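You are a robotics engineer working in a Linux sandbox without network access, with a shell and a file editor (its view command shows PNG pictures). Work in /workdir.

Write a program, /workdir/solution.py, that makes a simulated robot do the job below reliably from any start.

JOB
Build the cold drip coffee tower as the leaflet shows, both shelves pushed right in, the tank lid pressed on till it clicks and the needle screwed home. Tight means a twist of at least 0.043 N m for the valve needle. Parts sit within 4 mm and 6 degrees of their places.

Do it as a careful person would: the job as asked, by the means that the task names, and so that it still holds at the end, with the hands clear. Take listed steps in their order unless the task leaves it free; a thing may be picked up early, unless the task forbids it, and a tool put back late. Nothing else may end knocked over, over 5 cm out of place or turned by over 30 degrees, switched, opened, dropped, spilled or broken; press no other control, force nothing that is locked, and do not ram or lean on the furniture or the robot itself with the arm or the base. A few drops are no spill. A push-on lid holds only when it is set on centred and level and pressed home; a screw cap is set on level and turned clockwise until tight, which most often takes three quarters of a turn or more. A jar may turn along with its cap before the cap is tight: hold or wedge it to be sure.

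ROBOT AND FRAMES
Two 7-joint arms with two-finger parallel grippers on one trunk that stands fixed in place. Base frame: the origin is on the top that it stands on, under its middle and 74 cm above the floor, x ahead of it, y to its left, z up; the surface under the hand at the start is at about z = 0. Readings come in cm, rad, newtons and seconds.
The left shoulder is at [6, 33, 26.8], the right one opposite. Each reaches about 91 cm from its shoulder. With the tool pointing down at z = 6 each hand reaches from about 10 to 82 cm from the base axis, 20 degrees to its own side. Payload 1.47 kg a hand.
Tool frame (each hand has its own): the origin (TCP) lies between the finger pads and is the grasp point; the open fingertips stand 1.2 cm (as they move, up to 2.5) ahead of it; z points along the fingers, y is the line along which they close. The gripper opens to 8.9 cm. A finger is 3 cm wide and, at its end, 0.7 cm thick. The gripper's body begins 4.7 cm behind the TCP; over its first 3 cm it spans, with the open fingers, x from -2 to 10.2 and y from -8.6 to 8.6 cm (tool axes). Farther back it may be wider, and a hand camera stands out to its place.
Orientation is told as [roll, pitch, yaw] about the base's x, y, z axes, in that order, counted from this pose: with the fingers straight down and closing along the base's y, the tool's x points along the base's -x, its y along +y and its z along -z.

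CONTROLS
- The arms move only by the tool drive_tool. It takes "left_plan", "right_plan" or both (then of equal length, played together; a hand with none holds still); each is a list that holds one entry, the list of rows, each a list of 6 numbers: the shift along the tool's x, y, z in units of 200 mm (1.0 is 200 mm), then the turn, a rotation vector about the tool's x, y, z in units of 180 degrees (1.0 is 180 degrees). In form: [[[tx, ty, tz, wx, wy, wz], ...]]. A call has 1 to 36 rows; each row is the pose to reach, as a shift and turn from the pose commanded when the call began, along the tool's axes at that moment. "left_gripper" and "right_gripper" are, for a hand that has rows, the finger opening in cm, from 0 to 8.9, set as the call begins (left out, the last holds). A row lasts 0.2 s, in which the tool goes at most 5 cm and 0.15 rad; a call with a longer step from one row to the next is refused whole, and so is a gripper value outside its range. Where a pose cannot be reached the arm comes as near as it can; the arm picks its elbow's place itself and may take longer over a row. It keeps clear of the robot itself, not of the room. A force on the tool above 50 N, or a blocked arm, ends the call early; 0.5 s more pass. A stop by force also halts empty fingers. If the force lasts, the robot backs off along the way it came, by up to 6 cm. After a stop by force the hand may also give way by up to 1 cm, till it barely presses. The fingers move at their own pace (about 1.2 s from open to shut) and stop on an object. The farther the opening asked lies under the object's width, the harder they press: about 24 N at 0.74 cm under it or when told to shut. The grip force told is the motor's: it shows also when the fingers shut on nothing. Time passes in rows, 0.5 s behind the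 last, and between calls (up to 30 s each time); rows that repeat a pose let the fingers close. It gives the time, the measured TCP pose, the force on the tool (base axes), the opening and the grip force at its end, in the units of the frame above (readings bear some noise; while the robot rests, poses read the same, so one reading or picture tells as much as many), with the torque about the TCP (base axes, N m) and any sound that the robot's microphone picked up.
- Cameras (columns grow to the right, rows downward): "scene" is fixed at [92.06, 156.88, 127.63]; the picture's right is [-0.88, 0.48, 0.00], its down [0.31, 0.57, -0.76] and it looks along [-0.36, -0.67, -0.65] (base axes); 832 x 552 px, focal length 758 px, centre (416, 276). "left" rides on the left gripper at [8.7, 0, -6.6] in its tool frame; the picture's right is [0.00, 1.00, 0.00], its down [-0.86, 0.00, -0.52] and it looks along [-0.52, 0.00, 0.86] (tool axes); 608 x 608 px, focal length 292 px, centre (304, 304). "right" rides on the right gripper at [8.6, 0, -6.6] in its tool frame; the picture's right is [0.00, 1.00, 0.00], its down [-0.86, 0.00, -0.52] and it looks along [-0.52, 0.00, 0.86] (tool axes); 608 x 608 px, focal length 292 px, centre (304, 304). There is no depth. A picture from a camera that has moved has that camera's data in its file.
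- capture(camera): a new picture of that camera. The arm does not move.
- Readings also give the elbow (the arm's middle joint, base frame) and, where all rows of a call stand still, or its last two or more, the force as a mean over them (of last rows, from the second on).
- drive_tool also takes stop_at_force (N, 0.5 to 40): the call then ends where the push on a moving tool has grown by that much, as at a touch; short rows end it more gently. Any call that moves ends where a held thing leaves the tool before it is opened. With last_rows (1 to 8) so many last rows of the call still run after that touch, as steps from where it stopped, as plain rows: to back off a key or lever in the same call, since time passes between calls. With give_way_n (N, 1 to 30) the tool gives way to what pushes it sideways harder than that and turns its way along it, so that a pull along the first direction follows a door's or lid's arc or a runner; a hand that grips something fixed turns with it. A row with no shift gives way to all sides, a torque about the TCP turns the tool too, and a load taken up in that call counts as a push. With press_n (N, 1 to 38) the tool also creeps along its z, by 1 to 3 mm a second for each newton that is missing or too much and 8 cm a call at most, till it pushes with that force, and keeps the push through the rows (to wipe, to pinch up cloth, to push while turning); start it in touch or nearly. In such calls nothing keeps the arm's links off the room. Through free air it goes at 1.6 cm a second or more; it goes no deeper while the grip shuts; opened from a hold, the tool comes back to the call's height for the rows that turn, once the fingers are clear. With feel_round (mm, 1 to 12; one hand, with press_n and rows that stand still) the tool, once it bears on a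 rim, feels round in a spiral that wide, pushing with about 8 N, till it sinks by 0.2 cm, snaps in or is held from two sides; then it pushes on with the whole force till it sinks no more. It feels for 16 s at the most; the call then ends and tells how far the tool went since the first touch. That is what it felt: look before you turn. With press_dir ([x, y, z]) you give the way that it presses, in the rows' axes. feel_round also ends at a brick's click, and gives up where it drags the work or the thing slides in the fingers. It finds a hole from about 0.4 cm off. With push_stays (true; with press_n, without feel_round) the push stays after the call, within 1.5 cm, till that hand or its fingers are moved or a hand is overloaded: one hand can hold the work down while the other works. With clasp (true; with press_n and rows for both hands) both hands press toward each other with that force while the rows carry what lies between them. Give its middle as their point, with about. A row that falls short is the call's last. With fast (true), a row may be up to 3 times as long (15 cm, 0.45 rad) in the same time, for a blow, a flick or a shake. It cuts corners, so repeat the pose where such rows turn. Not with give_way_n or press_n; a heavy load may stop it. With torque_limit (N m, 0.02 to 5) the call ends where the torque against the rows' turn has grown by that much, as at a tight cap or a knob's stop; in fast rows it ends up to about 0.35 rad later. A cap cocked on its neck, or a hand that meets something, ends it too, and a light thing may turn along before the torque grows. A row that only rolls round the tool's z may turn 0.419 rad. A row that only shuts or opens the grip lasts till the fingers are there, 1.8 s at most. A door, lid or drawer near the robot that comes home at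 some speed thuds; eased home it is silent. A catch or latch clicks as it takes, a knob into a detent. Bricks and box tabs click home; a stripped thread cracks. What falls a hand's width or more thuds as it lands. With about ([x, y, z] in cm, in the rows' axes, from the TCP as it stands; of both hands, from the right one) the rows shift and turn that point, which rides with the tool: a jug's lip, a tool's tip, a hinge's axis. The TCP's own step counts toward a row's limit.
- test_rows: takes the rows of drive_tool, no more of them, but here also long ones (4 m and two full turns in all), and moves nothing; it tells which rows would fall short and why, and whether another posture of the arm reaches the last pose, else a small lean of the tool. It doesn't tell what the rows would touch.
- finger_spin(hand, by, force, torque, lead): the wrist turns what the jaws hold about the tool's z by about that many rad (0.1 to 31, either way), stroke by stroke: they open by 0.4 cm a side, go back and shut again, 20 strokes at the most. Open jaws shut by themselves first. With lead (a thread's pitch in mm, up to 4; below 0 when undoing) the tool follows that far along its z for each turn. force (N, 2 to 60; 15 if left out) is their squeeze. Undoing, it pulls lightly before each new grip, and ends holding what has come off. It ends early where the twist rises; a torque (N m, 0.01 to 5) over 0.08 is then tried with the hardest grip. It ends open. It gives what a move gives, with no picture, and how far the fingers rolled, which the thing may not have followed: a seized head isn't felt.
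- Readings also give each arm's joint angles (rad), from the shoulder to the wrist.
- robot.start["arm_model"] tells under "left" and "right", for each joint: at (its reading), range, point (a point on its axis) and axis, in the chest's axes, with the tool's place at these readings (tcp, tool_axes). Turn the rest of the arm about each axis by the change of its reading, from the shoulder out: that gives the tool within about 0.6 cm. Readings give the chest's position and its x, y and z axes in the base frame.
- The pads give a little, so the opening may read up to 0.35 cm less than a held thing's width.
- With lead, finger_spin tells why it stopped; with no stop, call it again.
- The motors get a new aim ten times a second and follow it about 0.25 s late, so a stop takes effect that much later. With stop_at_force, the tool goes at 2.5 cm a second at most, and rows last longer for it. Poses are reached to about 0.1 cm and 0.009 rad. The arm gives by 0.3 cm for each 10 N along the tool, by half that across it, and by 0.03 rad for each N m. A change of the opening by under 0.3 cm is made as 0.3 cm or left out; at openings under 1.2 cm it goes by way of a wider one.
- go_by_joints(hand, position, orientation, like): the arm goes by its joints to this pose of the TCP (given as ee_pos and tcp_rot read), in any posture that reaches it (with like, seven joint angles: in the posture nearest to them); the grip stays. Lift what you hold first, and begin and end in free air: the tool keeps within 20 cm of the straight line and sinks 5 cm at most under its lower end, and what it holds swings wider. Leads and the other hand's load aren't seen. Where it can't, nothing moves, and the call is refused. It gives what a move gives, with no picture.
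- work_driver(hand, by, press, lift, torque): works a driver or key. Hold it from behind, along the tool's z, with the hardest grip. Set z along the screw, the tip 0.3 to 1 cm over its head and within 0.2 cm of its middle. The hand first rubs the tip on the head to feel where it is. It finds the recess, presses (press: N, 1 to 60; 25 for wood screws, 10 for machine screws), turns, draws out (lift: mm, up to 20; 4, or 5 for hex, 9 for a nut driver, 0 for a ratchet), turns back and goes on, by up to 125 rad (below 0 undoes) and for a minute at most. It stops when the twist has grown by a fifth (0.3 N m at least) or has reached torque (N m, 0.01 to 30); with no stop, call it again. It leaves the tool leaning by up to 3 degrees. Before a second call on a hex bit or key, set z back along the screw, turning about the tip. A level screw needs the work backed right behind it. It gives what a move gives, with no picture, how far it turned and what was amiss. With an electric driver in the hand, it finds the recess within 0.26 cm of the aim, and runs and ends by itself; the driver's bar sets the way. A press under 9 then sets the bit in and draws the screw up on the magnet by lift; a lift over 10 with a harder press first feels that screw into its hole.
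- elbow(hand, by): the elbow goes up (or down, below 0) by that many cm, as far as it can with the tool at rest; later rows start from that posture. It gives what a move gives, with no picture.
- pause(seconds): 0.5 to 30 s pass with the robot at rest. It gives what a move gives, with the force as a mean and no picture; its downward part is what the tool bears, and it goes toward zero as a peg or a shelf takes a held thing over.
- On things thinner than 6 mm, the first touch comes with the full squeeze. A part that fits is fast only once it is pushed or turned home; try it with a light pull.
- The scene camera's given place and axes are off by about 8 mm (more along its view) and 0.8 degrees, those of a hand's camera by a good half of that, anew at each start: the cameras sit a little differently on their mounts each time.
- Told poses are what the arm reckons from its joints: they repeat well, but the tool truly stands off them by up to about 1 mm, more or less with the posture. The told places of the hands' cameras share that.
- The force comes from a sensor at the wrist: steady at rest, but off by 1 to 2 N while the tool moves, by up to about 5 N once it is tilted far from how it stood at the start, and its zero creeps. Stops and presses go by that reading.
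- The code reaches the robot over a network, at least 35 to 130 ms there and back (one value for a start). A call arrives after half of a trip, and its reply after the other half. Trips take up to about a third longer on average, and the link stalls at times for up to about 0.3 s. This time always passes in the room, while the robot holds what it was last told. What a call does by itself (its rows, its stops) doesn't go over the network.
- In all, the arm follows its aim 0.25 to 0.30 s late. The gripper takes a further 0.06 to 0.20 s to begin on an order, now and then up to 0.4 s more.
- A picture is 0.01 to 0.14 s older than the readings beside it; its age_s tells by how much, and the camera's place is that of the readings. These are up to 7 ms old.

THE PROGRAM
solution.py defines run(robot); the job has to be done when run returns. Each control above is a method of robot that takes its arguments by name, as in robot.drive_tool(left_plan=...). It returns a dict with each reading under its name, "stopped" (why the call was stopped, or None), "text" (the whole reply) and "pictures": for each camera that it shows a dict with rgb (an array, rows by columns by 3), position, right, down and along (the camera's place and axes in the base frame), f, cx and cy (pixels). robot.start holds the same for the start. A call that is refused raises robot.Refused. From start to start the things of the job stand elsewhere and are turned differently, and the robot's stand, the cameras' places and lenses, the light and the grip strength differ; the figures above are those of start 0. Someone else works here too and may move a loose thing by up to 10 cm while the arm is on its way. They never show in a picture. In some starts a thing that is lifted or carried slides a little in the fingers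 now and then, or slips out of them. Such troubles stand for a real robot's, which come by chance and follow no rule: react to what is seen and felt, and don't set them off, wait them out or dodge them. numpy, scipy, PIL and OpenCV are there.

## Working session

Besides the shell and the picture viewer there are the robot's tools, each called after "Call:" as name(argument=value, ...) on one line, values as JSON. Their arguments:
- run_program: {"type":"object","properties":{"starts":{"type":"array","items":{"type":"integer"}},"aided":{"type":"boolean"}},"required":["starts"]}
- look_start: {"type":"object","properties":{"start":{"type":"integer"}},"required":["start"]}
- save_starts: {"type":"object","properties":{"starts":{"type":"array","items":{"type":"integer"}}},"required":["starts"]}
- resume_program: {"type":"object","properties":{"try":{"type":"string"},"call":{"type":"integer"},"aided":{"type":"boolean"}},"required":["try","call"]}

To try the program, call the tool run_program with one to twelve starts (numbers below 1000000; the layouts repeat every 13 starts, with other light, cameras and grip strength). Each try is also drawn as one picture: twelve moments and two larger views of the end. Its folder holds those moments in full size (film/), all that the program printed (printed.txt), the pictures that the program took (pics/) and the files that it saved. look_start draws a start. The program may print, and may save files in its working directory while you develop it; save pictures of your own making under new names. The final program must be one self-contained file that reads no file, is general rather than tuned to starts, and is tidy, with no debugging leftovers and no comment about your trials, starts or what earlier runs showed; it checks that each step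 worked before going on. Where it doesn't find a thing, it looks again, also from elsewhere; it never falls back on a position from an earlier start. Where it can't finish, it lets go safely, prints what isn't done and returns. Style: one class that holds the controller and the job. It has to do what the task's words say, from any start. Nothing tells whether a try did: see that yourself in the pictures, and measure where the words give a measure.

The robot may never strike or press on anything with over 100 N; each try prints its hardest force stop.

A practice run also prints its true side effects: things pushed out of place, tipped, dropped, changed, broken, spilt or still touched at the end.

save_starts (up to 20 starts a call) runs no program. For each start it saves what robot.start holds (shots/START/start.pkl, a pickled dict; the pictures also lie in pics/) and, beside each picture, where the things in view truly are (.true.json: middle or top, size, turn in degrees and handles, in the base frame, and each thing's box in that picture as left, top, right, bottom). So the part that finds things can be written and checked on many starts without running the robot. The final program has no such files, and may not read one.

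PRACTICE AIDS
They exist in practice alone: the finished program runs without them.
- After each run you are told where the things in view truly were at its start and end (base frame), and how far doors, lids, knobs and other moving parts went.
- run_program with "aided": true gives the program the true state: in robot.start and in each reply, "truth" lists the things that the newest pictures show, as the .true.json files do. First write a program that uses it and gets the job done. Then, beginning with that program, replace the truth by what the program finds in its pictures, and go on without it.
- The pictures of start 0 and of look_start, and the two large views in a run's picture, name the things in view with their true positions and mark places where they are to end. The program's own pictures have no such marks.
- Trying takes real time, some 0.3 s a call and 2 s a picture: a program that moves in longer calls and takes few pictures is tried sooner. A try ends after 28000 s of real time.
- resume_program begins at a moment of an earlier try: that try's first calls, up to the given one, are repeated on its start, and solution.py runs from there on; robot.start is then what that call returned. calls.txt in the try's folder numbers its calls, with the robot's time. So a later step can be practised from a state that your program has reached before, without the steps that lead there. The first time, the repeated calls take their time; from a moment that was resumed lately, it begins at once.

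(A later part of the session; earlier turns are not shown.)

Call:
run_program(starts=[26,27,30,33,34,35,36,37,38], aided=true)

```text
start 26: the program ran to its end; ended at 1036 s after 553 calls; force stops 0; side effects: none; picture: runs/044_start26/film.png
truly, at the start (base frame, cm): slate base middle [20.0, 25.8, 1.3], turned -92.0 degrees; slotted upright middle [28.9, 1.5, 12.8], turned 91.0 degrees; slotted shelf middle [48.6, 20.1, 0.5], turned -153.0 degrees; slotted upright middle [28.8, 7.0, 12.8], turned 91.0 degrees; slotted shelf middle [40.3, -15.5, 0.5], turned 134.0 degrees; coffee carafe middle [35.1, 24.4, 3.6], turned 93.0 degrees; funnel ring middle [33.9, 42.3, 0.9], turned -41.0 degrees; rubber collar middle [56.6, 40.7, 0.9], turned 6.0 degrees; brew glass middle [26.8, 70.4, 3.1], turned -81.0 degrees; coffee basket middle [30.4, 55.8, 2.0], turned 59.0 degrees; shower plate middle [43.4, 39.7, 1.2], turned -79.0 degrees; drip nozzle middle [46.0, 47.5, 1.2], turned 154.0 degrees; water tank middle [46.4, 72.7, 3.6], turned 1.0 degrees; tank lid middle [49.7, 60.0, 0.8], turned -100.0 degrees; valve needle middle [11.7, 11.0, 0.8], turned -144.0 degrees; parts block middle [28.8, 7.0, 2.3], turned 91.0 degrees
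truly, at the end (base frame, cm): slate base middle [34.9, 26.9, 1.3], turned -92.0 degrees; slotted upright middle [34.7, 21.7, 13.2], turned 88.0 degrees; slotted shelf middle [36.4, 26.8, 11.1], turned 88.0 degrees; slotted upright middle [35.0, 32.1, 13.2], turned 88.0 degrees; slotted shelf middle [36.4, 26.8, 22.7], turned 88.0 degrees; coffee carafe middle [34.9, 26.9, 4.4], turned 92.0 degrees; funnel ring middle [34.9, 26.8, 8.2], turned -73.0 degrees; rubber collar middle [34.8, 26.9, 11.7], turned -58.0 degrees; brew glass middle [34.8, 26.9, 14.0], turned -83.0 degrees; coffee basket middle [34.9, 26.9, 16.1], turned 27.0 degrees; shower plate middle [34.9, 26.9, 18.7], turned -51.0 degrees; drip nozzle middle [34.8, 26.9, 23.2], turned 32.0 degrees; water tank middle [34.8, 26.8, 26.8], turned 50.0 degrees; tank lid middle [34.8, 26.8, 30.6], turned -23.0 degrees; valve needle middle [34.8, 26.8, 28.7], turned -3.0 degrees; leaflet middle [3.7, 62.9, 13.3], turned 94.0 degrees
#219 !! go_by_joints the left upper arm leant on something, up to 11 N
#221 !! drive_tool the left upper arm leant on something, up to 11 N
#222 !! drive_tool the left upper arm leant on something, up to 9 N
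#225 !! drive_tool the left upper arm leant on something, up to 8 N
#552 The tower is built.
#553 DONE cpu 121

start 27: the program ran to its end; ended at 1044 s after 565 calls; force stops 0; side effects: none; picture: runs/044_start27/film.png
truly, at the start (base frame, cm): slate base middle [24.9, 31.5, 1.3], turned 25.0 degrees; slotted upright middle [21.5, -4.2, 12.8], turned 94.0 degrees; slotted shelf middle [37.5, 10.2, 0.5], turned 79.0 degrees; slotted upright middle [21.1, 1.3, 12.8], turned 94.0 degrees; slotted shelf middle [39.8, -12.3, 0.5], turned 145.0 degrees; coffee carafe middle [42.0, 47.2, 3.6], turned -91.0 degrees; funnel ring middle [54.2, 8.1, 0.9], turned -158.0 degrees; rubber collar middle [53.0, 56.1, 0.9], turned 90.0 degrees; brew glass middle [25.2, 47.5, 3.1], turned 45.0 degrees; coffee basket middle [50.2, 23.9, 2.0], turned -178.0 degrees; shower plate middle [50.5, 65.0, 1.2], turned -103.0 degrees; drip nozzle middle [47.2, 39.8, 1.2], turned -88.0 degrees; water tank middle [27.9, 69.9, 3.6], turned 172.0 degrees; tank lid middle [39.4, 64.2, 0.8], turned -151.0 degrees; valve needle middle [23.9, 17.3, 0.8], turned 4.0 degrees; parts block middle [21.1, 1.3, 2.3], turned 94.0 degrees
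truly, at the end (base frame, cm): slate base middle [36.7, 29.9, 1.3], turned 25.0 degrees; slotted upright middle [32.0, 27.7, 13.2], turned 25.0 degrees; slotted shelf middle [37.4, 28.5, 11.1], turned 25.0 degrees; slotted upright middle [41.4, 32.2, 13.2], turned 25.0 degrees; slotted shelf middle [37.4, 28.5, 22.7], turned 25.0 degrees; coffee carafe middle [36.7, 29.9, 4.4], turned -125.0 degrees; funnel ring middle [36.7, 29.8, 8.2], turned -133.0 degrees; rubber collar middle [36.8, 29.9, 11.7], turned -2.0 degrees; brew glass middle [36.8, 29.9, 14.0], turned 10.0 degrees; coffee basket middle [36.8, 29.8, 16.1], turned 117.0 degrees; shower plate middle [36.8, 29.9, 18.7], turned 162.0 degrees; drip nozzle middle [36.7, 30.0, 23.2], turned -66.0 degrees; water tank middle [36.7, 30.1, 26.8], turned -153.0 degrees; tank lid middle [36.7, 30.1, 30.6], turned -85.0 degrees; valve needle middle [36.7, 30.1, 28.7], turned 22.0 degrees; leaflet middle [9.0, 66.0, 13.3], turned 90.0 degrees
#562 The tower is built.
#563 DONE cpu 119

start 30: the program ran to its end; ended at 1054 s after 623 calls; force stops 0; side effects: none; picture: runs/044_start30/film.png
truly, at the start (base frame, cm): slate base middle [36.2, 22.2, 1.3], turned -105.0 degrees; slotted shelf middle [46.8, -0.9, 0.5], turned 128.0 degrees; slotted upright middle [25.7, 2.4, 12.8], turned 29.0 degrees; slotted shelf middle [11.7, -18.4, 0.5], turned -84.0 degrees; coffee carafe middle [65.1, 24.2, 3.6], turned 122.0 degrees; funnel ring middle [60.4, 30.9, 0.9], turned 132.0 degrees; rubber collar middle [60.0, 16.5, 0.9], turned 101.0 degrees; brew glass middle [48.7, 37.1, 3.1], turned -32.0 degrees; coffee basket middle [51.5, 28.0, 2.0], turned 41.0 degrees; shower plate middle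 [55.1, 6.1, 1.2], turned -46.0 degrees; drip nozzle middle [72.7, 40.1, 1.2], turned -119.0 degrees; water tank middle [57.4, 42.7, 3.6], turned 177.0 degrees; tank lid middle [75.8, 29.8, 0.8], turned 19.0 degrees; valve needle middle [32.8, -11.1, 0.8], turned -137.0 degrees; leaflet middle [38.9, 64.6, 13.3], turned 34.0 degrees; parts block middle [25.7, 2.4, 2.3], turned 29.0 degrees
truly, at the end (base frame, cm): slate base middle [36.2, 22.2, 1.3], turned -105.0 degrees; slotted upright middle [34.8, 17.2, 13.2], turned 75.0 degrees; slotted shelf middle [46.8, -0.9, 0.5], turned 128.0 degrees; slotted upright middle [37.5, 27.2, 13.2], turned 75.0 degrees; slotted shelf middle [37.7, 21.8, 11.1], turned 75.0 degrees; coffee carafe middle [36.2, 22.2, 4.4], turned 108.0 degrees; funnel ring middle [36.2, 22.1, 8.2], turned 87.0 degrees; rubber collar middle [36.2, 22.2, 11.7], turned 55.0 degrees; brew glass middle [44.5, 37.5, 2.8], turned -52.0 degrees; coffee basket middle [51.5, 28.0, 2.0], turned 41.0 degrees; shower plate middle [55.1, 6.1, 1.2], turned -46.0 degrees; drip nozzle middle [72.7, 40.1, 1.2], turned -119.0 degrees; water tank middle [57.4, 42.7, 3.6], turned 177.0 degrees; tank lid middle [75.8, 29.8, 0.8], turned 19.0 degrees; valve needle middle [32.8, -11.1, 0.8], turned -137.0 degrees; leaflet middle [38.9, 64.6, 13.3], turned 34.0 degrees
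#134 lower shelf: it needs another grip
#210 CALL drive_tool it slipped out of the fingers
#210 glass: it slipped out of the fingers
#269 glass: the glass is nowhere to be seen
#300 glass: the glass is nowhere to be seen
#442 glass: the glass is nowhere to be seen
#550 glass: the glass is nowhere to be seen
#583 glass: the glass is nowhere to be seen
#622 glass: the glass is nowhere to be seen
#622 Not finished: the glass is not in its place. Parts not in place: glass, basket, plate, upper shelf, nozzle, tank, lid, needle.
#623 DONE cpu 225

start 33: the program ran to its end; ended at 120 s after 57 calls; force stops 1, the hardest at 50 N; side effects: none; picture: runs/044_start33/film.png
truly, at the start (base frame, cm): slate base middle [40.4, 22.4, 1.3], turned 47.0 degrees; slotted upright middle [7.8, 8.4, 12.8], turned 48.0 degrees; slotted shelf middle [43.2, 1.7, 0.5], turned -44.0 degrees; slotted upright middle [11.5, 12.4, 12.8], turned 48.0 degrees; slotted shelf middle [20.4, -10.5, 0.5], turned 111.0 degrees; coffee carafe middle [41.6, 40.8, 3.6], turned 85.0 degrees; funnel ring middle [55.9, 4.9, 0.9], turned -69.0 degrees; rubber collar middle [54.3, 29.7, 0.9], turned 6.0 degrees; brew glass middle [53.9, 15.5, 3.1], turned -81.0 degrees; coffee basket middle [63.1, 12.9, 2.0], turned -34.0 degrees; shower plate middle [64.9, 22.2, 1.2], turned -143.0 degrees; drip nozzle middle [49.3, 52.3, 1.2], turned -149.0 degrees; water tank middle [57.0, 49.2, 3.6], turned 45.0 degrees; tank lid middle [58.1, 39.0, 0.8], turned -38.0 degrees; valve needle middle [30.5, 34.5, 0.8], turned -70.0 degrees; leaflet middle [28.6, 59.7, 13.3], turned 42.0 degrees
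truly, at the end (base frame, cm): slate base middle [40.4, 22.4, 1.3], turned 47.0 degrees; slotted upright middle [7.8, 8.4, 12.8], turned 48.0 degrees; slotted shelf middle [43.2, 1.7, 0.5], turned -44.0 degrees; slotted upright middle [11.5, 12.4, 12.8], turned 48.0 degrees; slotted shelf middle [20.4, -10.5, 0.5], turned 111.0 degrees; coffee carafe middle [41.6, 40.8, 3.6], turned 85.0 degrees; funnel ring middle [55.9, 4.9, 0.9], turned -69.0 degrees; rubber collar middle [54.3, 29.7, 0.9], turned 6.0 degrees; brew glass middle [53.9, 15.5, 3.1], turned -81.0 degrees; coffee basket middle [63.1, 12.9, 2.0], turned -34.0 degrees; shower plate middle [64.9, 22.2, 1.2], turned -143.0 degrees; drip nozzle middle [49.3, 52.3, 1.2], turned -149.0 degrees; water tank middle [57.0, 49.2, 3.6], turned 45.0 degrees; tank lid middle [58.1, 39.0, 0.8], turned -38.0 degrees; valve needle middle [30.5, 34.5, 0.8], turned -70.0 degrees; leaflet middle [28.6, 59.7, 13.3], turned 42.0 degrees
#50 !! go_by_joints stops so far: 1, the hardest at 50 N / stopped (left hand): the force on the tool passed its limit at 50 N (the readings are from after the stop); the
#55 Not finished: the basket is nowhere to be seen. Parts not in place: carafe, ring, first upright, second upright, lower shelf, collar, glass, basket, plate, upper shel
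#57 DONE cpu 35

start 34: the program ran to its end; ended at 1043 s after 557 calls; force stops 0; side effects: none; picture: runs/044_start34/film.png
truly, at the start (base frame, cm): slate base middle [38.4, 19.3, 1.3], turned 42.0 degrees; slotted upright middle [8.7, 7.5, 12.8], turned 10.0 degrees; slotted shelf middle [44.6, -0.9, 0.5], turned -136.0 degrees; slotted upright middle [14.1, 8.4, 12.8], turned 10.0 degrees; slotted shelf middle [28.1, -10.1, 0.5], turned 118.0 degrees; coffee carafe middle [75.9, 27.0, 3.6], turned 174.0 degrees; funnel ring middle [53.3, 15.1, 0.9], turned 168.0 degrees; rubber collar middle [45.6, 47.3, 0.9], turned 12.0 degrees; brew glass middle [62.7, 17.8, 3.1], turned -140.0 degrees; coffee basket middle [63.3, 38.8, 2.0], turned 169.0 degrees; shower plate middle [72.7, 47.2, 1.2], turned 43.0 degrees; drip nozzle middle [63.3, 54.8, 1.2], turned -154.0 degrees; water tank middle [52.7, 36.8, 3.6], turned -149.0 degrees; tank lid middle [82.2, 39.4, 0.8], turned 154.0 degrees; valve needle middle [36.8, 35.4, 0.8], turned -25.0 degrees; leaflet middle [33.8, 58.3, 13.3], turned 44.0 degrees
truly, at the end (base frame, cm): slate base middle [38.4, 19.3, 1.3], turned 42.0 degrees; slotted upright middle [34.5, 15.8, 13.2], turned 42.0 degrees; slotted shelf middle [39.4, 18.1, 22.7], turned 42.0 degrees; slotted upright middle [42.2, 22.8, 13.2], turned 42.0 degrees; slotted shelf middle [39.4, 18.2, 11.1], turned 42.0 degrees; coffee carafe middle [38.4, 19.3, 4.4], turned 156.0 degrees; rubber collar middle [38.3, 19.4, 11.7], turned -125.0 degrees; brew glass middle [38.3, 19.3, 14.0], turned -157.0 degrees; coffee basket middle [38.3, 19.3, 16.1], turned 147.0 degrees; drip nozzle middle [38.4, 19.3, 23.2], turned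 69.0 degrees; water tank middle [38.4, 19.3, 26.8], turned 19.0 degrees; tank lid middle [38.4, 19.3, 30.6], turned -156.0 degrees; valve needle middle [38.4, 19.3, 28.7], turned 81.0 degrees; leaflet middle [33.8, 58.3, 13.3], turned 44.0 degrees
#527 shelves: the lower shelf is not right in
#539 shelves: the lower shelf is not right in
#556 The tower is built.
#557 DONE cpu 118

start 35: the program ran to its end; ended at 992 s after 535 calls; force stops 0; side effects: none; picture: runs/044_start35/film.png
truly, at the start (base frame, cm): slate base middle [35.4, 31.7, 1.3], turned 86.0 degrees; slotted upright middle [29.9, 0.1, 12.8], turned 68.0 degrees; slotted shelf middle [51.7, 27.2, 0.5], turned -102.0 degrees; slotted upright middle [31.9, 5.2, 12.8], turned 68.0 degrees; slotted shelf middle [47.6, -2.1, 0.5], turned 94.0 degrees; coffee carafe middle [28.1, 63.1, 3.6], turned -144.0 degrees; funnel ring middle [18.0, 34.9, 0.9], turned 54.0 degrees; rubber collar middle [40.9, 51.3, 0.9], turned 116.0 degrees; brew glass middle [32.5, 51.4, 3.1], turned 6.0 degrees; coffee basket middle [16.7, 23.9, 2.0], turned 84.0 degrees; shower plate middle [51.3, 62.4, 1.2], turned 172.0 degrees; drip nozzle middle [50.2, 50.8, 1.2], turned -138.0 degrees; water tank middle [26.4, 75.0, 3.6], turned 30.0 degrees; tank lid middle [52.7, 74.3, 0.8], turned -134.0 degrees; valve needle middle [11.1, 11.0, 0.8], turned -65.0 degrees; leaflet middle [4.8, 66.0, 13.3], turned 93.0 degrees
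truly, at the end (base frame, cm): slate base middle [35.4, 31.7, 1.3], turned 86.0 degrees; slotted upright middle [35.0, 26.6, 13.2], turned 85.0 degrees; slotted shelf middle [37.0, 31.7, 11.1], turned 86.0 degrees; slotted upright middle [35.8, 36.9, 13.2], turned 85.0 degrees; slotted shelf middle [37.0, 31.7, 22.7], turned 85.0 degrees; coffee carafe middle [35.5, 31.8, 4.4], turned 151.0 degrees; rubber collar middle [35.4, 31.8, 11.7], turned -158.0 degrees; brew glass middle [35.5, 31.8, 14.0], turned -60.0 degrees; coffee basket middle [35.4, 31.7, 16.1], turned 170.0 degrees; drip nozzle middle [35.4, 31.8, 23.2], turned -81.0 degrees; water tank middle [35.3, 31.8, 26.8], turned 156.0 degrees; tank lid middle [35.3, 31.8, 30.6], turned 22.0 degrees; valve needle middle [35.3, 31.8, 28.7], turned -146.0 degrees; leaflet middle [4.8, 66.0, 13.3], turned 93.0 degrees
#534 The tower is built.
#535 DONE cpu 111

start 36: the program ran to its end; ended at 401 s after 219 calls; force stops 0; side effects: none; picture: runs/044_start36/film.png
truly, at the start (base frame, cm): slate base middle [30.2, 25.6, 1.3], turned 163.0 degrees; slotted upright middle [20.9, -2.8, 12.8], turned 71.0 degrees; slotted shelf middle [54.2, 7.5, 0.5], turned 108.0 degrees; slotted upright middle [22.7, 2.4, 12.8], turned 71.0 degrees; slotted shelf middle [39.8, -11.2, 0.5], turned -159.0 degrees; coffee carafe middle [35.9, 41.5, 3.6], turned 146.0 degrees; funnel ring middle [40.8, 6.1, 0.9], turned 56.0 degrees; rubber collar middle [56.2, 24.7, 0.9], turned -144.0 degrees; brew glass middle [25.3, 56.2, 3.1], turned 130.0 degrees; coffee basket middle [49.8, 39.8, 2.0], turned -130.0 degrees; shower plate middle [27.0, 66.9, 1.2], turned 50.0 degrees; drip nozzle middle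 [41.0, 52.1, 1.2], turned 157.0 degrees; water tank middle [36.3, 64.3, 3.6], turned 109.0 degrees; tank lid middle [53.2, 55.4, 0.8], turned 116.0 degrees; valve needle middle [44.1, 24.5, 0.8], turned -35.0 degrees; parts block middle [22.7, 2.4, 2.3], turned 71.0 degrees
truly, at the end (base frame, cm): slate base middle [31.8, 21.3, 1.3], turned 164.0 degrees; slotted upright middle [26.9, 22.8, 13.2], turned -16.0 degrees; slotted shelf middle [31.4, 19.8, 11.1], turned -16.0 degrees; slotted upright middle [36.8, 19.9, 13.2], turned -16.0 degrees; slotted shelf middle [39.8, -11.2, 0.5], turned -159.0 degrees; coffee carafe middle [31.9, 21.4, 4.4], turned 99.0 degrees; funnel ring middle [31.9, 21.4, 8.2], turned 69.0 degrees; rubber collar middle [31.9, 21.4, 11.7], turned 82.0 degrees; brew glass middle [25.3, 56.2, 3.1], turned 130.0 degrees; coffee basket middle [49.8, 39.8, 2.0], turned -130.0 degrees; shower plate middle [27.0, 66.9, 1.2], turned 50.0 degrees; drip nozzle middle [41.0, 52.1, 1.2], turned 157.0 degrees; water tank middle [36.3, 64.3, 3.6], turned 109.0 degrees; tank lid middle [53.2, 55.4, 0.8], turned 116.0 degrees; valve needle middle [44.1, 24.5, 0.8], turned -35.0 degrees; leaflet middle [1.9, 62.9, 13.3], turned 87.0 degrees
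#199 glass: there is no room for the hand
#200 glass: there is no room for the hand
#204 glass: there is no room for the hand
#205 glass: there is no room for the hand
#206 glass: there is no room for the hand
#209 glass: there is no room for the hand
#210 glass: there is no room for the hand
#211 glass: there is no room for the hand
#214 glass: there is no room for the hand
#215 glass: there is no room for the hand
#215 Not finished: the glass is not in its place. Parts not in place: glass, basket, plate, upper shelf, nozzle, tank, lid, needle.
#216 DONE cpu 105

start 37: the program ran to its end; ended at 1077 s after 569 calls; force stops 0; side effects: none; picture: runs/044_start37/film.png
truly, at the start (base frame, cm): slate base middle [42.7, 25.9, 1.3], turned 28.0 degrees; slotted upright middle [21.1, 6.5, 12.8], turned 53.0 degrees; slotted shelf middle [46.0, 5.6, 0.5], turned 55.0 degrees; slotted upright middle [24.5, 10.9, 12.8], turned 53.0 degrees; slotted shelf middle [32.1, -6.4, 0.5], turned -58.0 degrees; coffee carafe middle [43.5, 54.7, 3.6], turned -103.0 degrees; funnel ring middle [55.9, 17.2, 0.9], turned 85.0 degrees; rubber collar middle [64.1, 29.1, 0.9], turned -46.0 degrees; brew glass middle [34.0, 40.6, 3.1], turned -136.0 degrees; coffee basket middle [47.4, 45.0, 2.0], turned 146.0 degrees; shower plate middle [55.4, 36.5, 1.2], turned 31.0 degrees; drip nozzle middle [58.5, 47.4, 1.2], turned -81.0 degrees; water tank middle [69.7, 57.6, 3.6], turned -50.0 degrees; tank lid middle [75.6, 52.5, 0.8], turned 133.0 degrees; valve needle middle [28.0, 35.4, 0.8], turned 77.0 degrees; leaflet middle [24.4, 65.1, 13.3], turned 55.0 degrees
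truly, at the end (base frame, cm): slate base middle [42.7, 25.9, 1.3], turned 28.0 degrees; slotted upright middle [38.2, 23.5, 13.2], turned 28.0 degrees; slotted shelf middle [43.4, 24.5, 11.1], turned 28.0 degrees; slotted upright middle [47.3, 28.4, 13.2], turned 28.0 degrees; slotted shelf middle [43.5, 24.5, 22.7], turned 28.0 degrees; coffee carafe middle [42.8, 25.9, 4.4], turned -135.0 degrees; rubber collar middle [42.7, 26.0, 11.7], turned -137.0 degrees; drip nozzle middle [42.7, 26.0, 23.2], turned 155.0 degrees; water tank middle [42.7, 26.0, 26.8], turned 107.0 degrees; tank lid middle [42.7, 26.0, 30.7], turned -131.0 degrees; valve needle middle [42.7, 26.0, 28.8], turned 20.0 degrees; leaflet middle [24.4, 65.1, 13.3], turned 55.0 degrees
#543 The tower is built.
#544 DONE cpu 172

start 38: the program ran to its end; ended at 119 s after 54 calls; force stops 0; side effects: none; picture: runs/044_start38/film.png
truly, at the start (base frame, cm): slate base middle [38.3, 18.9, 1.3], turned -142.0 degrees; slotted upright middle [8.8, 9.6, 12.8], turned 13.0 degrees; slotted shelf middle [38.5, -4.4, 0.5], turned -40.0 degrees; slotted upright middle [14.1, 10.8, 12.8], turned 13.0 degrees; slotted shelf middle [18.7, -11.0, 0.5], turned 44.0 degrees; coffee carafe middle [52.2, 14.4, 3.6], turned 121.0 degrees; funnel ring middle [50.2, 3.4, 0.9], turned 147.0 degrees; rubber collar middle [66.3, 11.2, 0.9], turned -42.0 degrees; brew glass middle [51.0, 30.7, 3.1], turned 149.0 degrees; coffee basket middle [61.6, 20.8, 2.0], turned 138.0 degrees; shower plate middle [54.7, 43.7, 1.2], turned 173.0 degrees; drip nozzle middle [78.9, 34.0, 1.2], turned 44.0 degrees; water tank middle [62.4, 47.8, 3.6], turned 39.0 degrees; tank lid middle [71.6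, 42.0, 0.8], turned -139.0 degrees; valve needle middle [25.0, 2.1, 0.8], turned -66.0 degrees; leaflet middle [29.4, 56.6, 13.3], turned 58.0 degrees
truly, at the end (base frame, cm): slate base middle [38.3, 18.9, 1.3], turned -142.0 degrees; slotted upright middle [8.8, 9.6, 12.8], turned 13.0 degrees; slotted shelf middle [38.5, -4.4, 0.5], turned -40.0 degrees; slotted upright middle [14.1, 10.8, 12.8], turned 13.0 degrees; slotted shelf middle [18.7, -11.0, 0.5], turned 44.0 degrees; coffee carafe middle [52.2, 14.4, 3.6], turned 121.0 degrees; funnel ring middle [50.2, 3.4, 0.9], turned 147.0 degrees; rubber collar middle [66.3, 11.2, 0.9], turned -42.0 degrees; brew glass middle [51.0, 30.7, 3.1], turned 149.0 degrees; coffee basket middle [61.6, 20.8, 2.0], turned 138.0 degrees; shower plate middle [54.7, 43.7, 1.2], turned 173.0 degrees; drip nozzle middle [78.9, 34.0, 1.2], turned 44.0 degrees; water tank middle [62.4, 47.8, 3.6], turned 39.0 degrees; tank lid middle [71.6, 42.0, 0.8], turned -139.0 degrees; valve needle middle [25.0, 2.1, 0.8], turned -66.0 degrees; leaflet middle [29.4, 56.6, 13.3], turned 58.0 degrees
#52 Not finished: the basket is nowhere to be seen. Parts not in place: carafe, ring, first upright, second upright, lower shelf, collar, glass, basket, plate, upper shel
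#54 DONE cpu 36
```

```bash
cd /workdir; for r in 33 38; do grep -E "search|!!|GO off|calib" runs/044_start$r/log.txt | cut -c1-200 | grep -vE "shelf|ring|collar|carafe"; echo; done; echo 26; awk -F'[# ]' '$2>=212 && $2<=228' runs/044_start26/log.txt | cut -c1-200; echo 36; grep -E "leaflet|glass" runs/044_start36/log.txt | head -8; echo 34; grep -E "shelf" runs/044_start34/log.txt | tail -14 | grep -v TRUE | cut -c1-150; echo 37; tail -22 runs/044_start37/log.txt | grep -E "stroke|needle \[|lid" | cut -c1-150; grep -E "TRUE lid" runs/044_start37/log.txt
```

```text
#8 search rack 0.51 [12.23 12.04 0.00 y46.8 t0.0]
#8 search leaflet 0.33 [23.29 61.12 13.25 y-72.2 t54.0]
#8 search base 0.77 [40.55 21.91 0.00 y-132.7 t0.0]
#26 calibrated 0.94 [40.38 22.37 0.00 y-132.7 t0.0] [ 9.12 -0.03 -7.66]
#26 search leaflet 0.42 [29.08 60.39 13.25 y42.3 t54.0]
#29 search leaflet 0.44 [29.14 60.46 13.25 y42.3 t54.0]
#29 search rack 0.65 [11.48 12.48 0.00 y47.2 t0.0]
#29 search glass 0.67 [53.93 15.53 0.00 y0.0 t0.0]
#29 search basket 0.26 [48.47 41.75 0.00 y0.0 t0.0]
#29 search plate 0.87 [64.85 22.22 0.00 y0.0 t0.0]
#29 search nozzle 0.89 [49.27 52.27 0.00 y0.0 t0.0]
#29 search tank 0.47 [56.91 49.20 0.00 y0.0 t0.0]
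#29 search lid 0.93 [58.05 38.97 0.00 y0.0 t0.0]
#29 search needle 0.68 [34.45 33.39 0.21 y-14.9 t81.9]
#31 search basket 0.12 [68.42 51.03 0.00 y0.0 t0.0]
#33 search basket 0.17 [-0.05 -5.66 0.00 y0.0 t0.0]
#35 search basket 0.24 [-1.30 59.12 0.00 y0.0 t0.0]
#37 search basket 0.18 [5.09 50.31 0.00 y0.0 t0.0]
#39 search basket 0.17 [2.36 -6.22 0.00 y0.0 t0.0]
#41 search basket 0.21 [-1.81 -11.86 0.00 y0.0 t0.0]
#43 search basket 0.15 [16.65 -22.23 0.00 y0.0 t0.0]
#45 search basket 0.22 [7.56 23.88 0.00 y0.0 t0.0]
#49 search basket 0.32 [18.68 50.13 0.00 y0.0 t0.0]
#50 GO off by 10.95 from [-1.12 -0.25 -0.07  1.88  0.36  1.37 -1.23] plan [-1.82 -0.53  0.24  1.99 -0.11  2.    2.53] got [-1.38 -0.39  0.12  1.92  0.1   1.62  0.39] stopped (left hand): the force on 
#50 !! go_by_joints stops so far: 1, the hardest at 50 N / stopped (left hand): the force on the tool passed its limit at 50 N (the readings are from after the stop); the commanded pose is now the mea
#53 search basket 0.24 [21.00 -23.65 0.00 y0.0 t0.0]
#55 search basket 0.13 [13.55 -15.96 0.00 y0.0 t0.0]
#55 search basket 0.13 [13.55 -15.96 0.00 y0.0 t0.0]

#7 search rack 0.57 [14.56 10.52 0.00 y12.9 t0.0]
#7 search leaflet 0.52 [29.28 56.36 13.25 y58.3 t54.0]
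#7 search base 0.86 [38.72 18.64 0.00 y38.7 t0.0]
#21 calibrated 0.95 [38.26 18.85 0.00 y38.3 t0.0] [ 8.45  0.24 -5.99]
#21 search leaflet 0.38 [29.31 56.49 13.25 y57.7 t54.0]
#24 search leaflet 0.39 [29.31 56.48 13.25 y57.8 t54.0]
#24 search rack 0.63 [14.10 10.84 0.00 y12.6 t0.0]
#24 search glass 0.39 [50.98 30.63 0.00 y0.0 t0.0]
#24 search basket 0.17 [62.72 42.64 0.00 y0.0 t0.0]
#24 search plate 0.86 [54.67 43.57 0.00 y0.0 t0.0]
#24 search nozzle 0.79 [78.70 33.88 0.00 y0.0 t0.0]
#24 search tank 0.45 [62.36 47.72 0.00 y0.0 t0.0]
#24 search lid 0.92 [71.56 41.90 0.00 y0.0 t0.0]
#24 search needle 0.60 [22.84 -1.38 0.21 y-121.3 t81.9]
#26 search basket 0.16 [87.79 31.95 0.00 y0.0 t0.0]
#28 search basket 0.10 [55.93 -51.78 0.00 y0.0 t0.0]
#30 search basket 0.31 [23.73 38.69 0.00 y0.0 t0.0]
#32 search basket 0.18 [-0.58 44.95 0.00 y0.0 t0.0]
#34 search basket 0.18 [2.74 -3.86 0.00 y0.0 t0.0]
#36 search basket 0.12 [3.93 -3.31 0.00 y0.0 t0.0]
#38 search basket 0.31 [10.95 -29.70 0.00 y0.0 t0.0]
#40 search basket 0.15 [48.16 -24.71 0.00 y0.0 t0.0]
#43 search basket 0.23 [55.68 22.99 0.00 y0.0 t0.0]
#45 search basket 0.16 [12.42 -22.32 0.00 y0.0 t0.0]
#47 search basket 0.16 [6.99 72.33 0.00 y0.0 t0.0]
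#50 search basket 0.15 [6.98 26.21 0.00 y0.0 t0.0]
#52 search basket 0.23 [-18.10 -9.97 0.00 y0.0 t0.0]
#52 search basket 0.17 [41.91 60.84 0.00 y0.0 t0.0]

26
#214 refit collar 0.95 [ 0.02  0.08 -0.11] [34.83 26.94 10.72 y-61.9 t0.0]
#214    TRUE collar [34.8, 26.9] z[10.8, 12.6] y-57.0 t0
#214 SAVED glass 391.70
#219 !! go_by_joints the left upper arm leant on something, up to 11 N
#220 refit glass 0.97 [ 0.02 -0.08  0.  ] [26.75 70.43 0.00 y0.0 t0.0]
#221 !! drive_tool the left upper arm leant on something, up to 11 N
#222 !! drive_tool the left upper arm leant on something, up to 9 N
#223 refit glass 0.65 [0. 0. 0.] [26.75 70.44 0.00 y0.0 t0.0]
#224 grip glass 4.93 27.5 [-0.04  0.03 -0.02]
#225 !! drive_tool the left upper arm leant on something, up to 8 N
36
#7 search leaflet 0.34 [17.64 59.58 13.25 y-112.6 t54.0]
#23 search leaflet 0.37 [2.02 62.90 13.25 y87.4 t54.0]
#27 search leaflet 0.13 [17.29 59.07 13.25 y-113.8 t54.0]
#27 search glass 0.71 [25.24 56.19 0.00 y0.0 t0.0]
#198 SAVED glass 379.40
#199 glass: there is no room for the hand
#200 glass: there is no room for the hand
#204 glass: there is no room for the hand
34
#527 shelves: the lower shelf is not right in
#529 refit lower shelf 0.00 [0. 0. 0.] [38.27 19.36 10.60 y42.3 t0.0]
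#539 refit lower shelf 0.00 [0. 0. 0.] [38.27 19.36 10.60 y42.3 t0.0]
#539 shelves: the lower shelf is not right in
#541 refit lower shelf 0.00 [0. 0. 0.] [38.27 19.36 10.60 y42.3 t0.0]
#552 refit lower shelf 0.84 [ 0.03  0.07 -0.  ] [38.30 19.43 10.60 y41.9 t0.0]
#552 shelf lower shelf [0.07 0.10 10.60 y-0.3 t0.0]
#556 refit upper shelf 0.78 [ 0.09  0.01 -0.  ] [38.34 19.37 22.17 y42.0 t0.0]
#556 shelf upper shelf [0.07 0.03 22.17 y-0.2 t0.0]
37
#485 stroke False [-0.03  0.04  0.  ] [ 0.84 -0.34  5.5 ] 0.02
#489 stroke False [0.   0.04 0.  ] [-0.75 -0.96  5.6 ] 0.00
#493 stroke False [-0.03  0.02  0.  ] [0.51 0.52 7.4 ] 0.00
#497 stroke False [-0.01  0.06  0.  ] [ 0.47 -0.6   4.9 ] 0.00
#501 stroke False [0.01 0.05 0.  ] [0.41 0.12 6.7 ] 0.00
#505 stroke False [0.03 0.07 0.  ] [ 0.2 -0.9  5.5] 0.01
#509 stroke False [0.03 0.05 0.  ] [ 0.84 -0.34  5.9 ] 0.01
#513 stroke False [0.07 0.05 0.  ] [-0.74 -0.74  5.8 ] 0.01
#517 stroke False [0.04 0.04 0.  ] [-0.23 -0.22  5.9 ] 0.00
#521 stroke False [0.03 0.05 0.  ] [ 0.08 -0.27  5.5 ] 0.02
#525 stroke False [0.03 0.05 0.  ] [-0.19 -0.35  5.7 ] 0.05
#529 stroke True [0.02 0.06 0.  ] [-0.22  0.01 11.4 ] 0.07
#533 stroke True [0.02 0.07 0.  ] [-0.05  1.16 11.5 ] 0.07
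#539    TRUE base [42.7, 25.9] z[0.0, 2.6] y28.0 t0 | shelf [43.4, 24.5] z[10.6, 11.6] y28.0 t0 | shelf [43.5, 24.5] z[22.2, 23.2] y28.0 t0 | tank [42
#543    TRUE base [42.7, 25.9] z[0.0, 2.6] y28.0 t0 | shelf [43.4, 24.5] z[10.6, 11.6] y28.0 t0 | shelf [43.5, 24.5] z[22.2, 23.2] y28.0 t0 | tank [42
#332    TRUE lid [45.7, 31.0] z[33.5, 35.2] y41.0 t0
#343    TRUE lid [42.6, 25.9] z[29.9, 31.5] y41.0 t0
```

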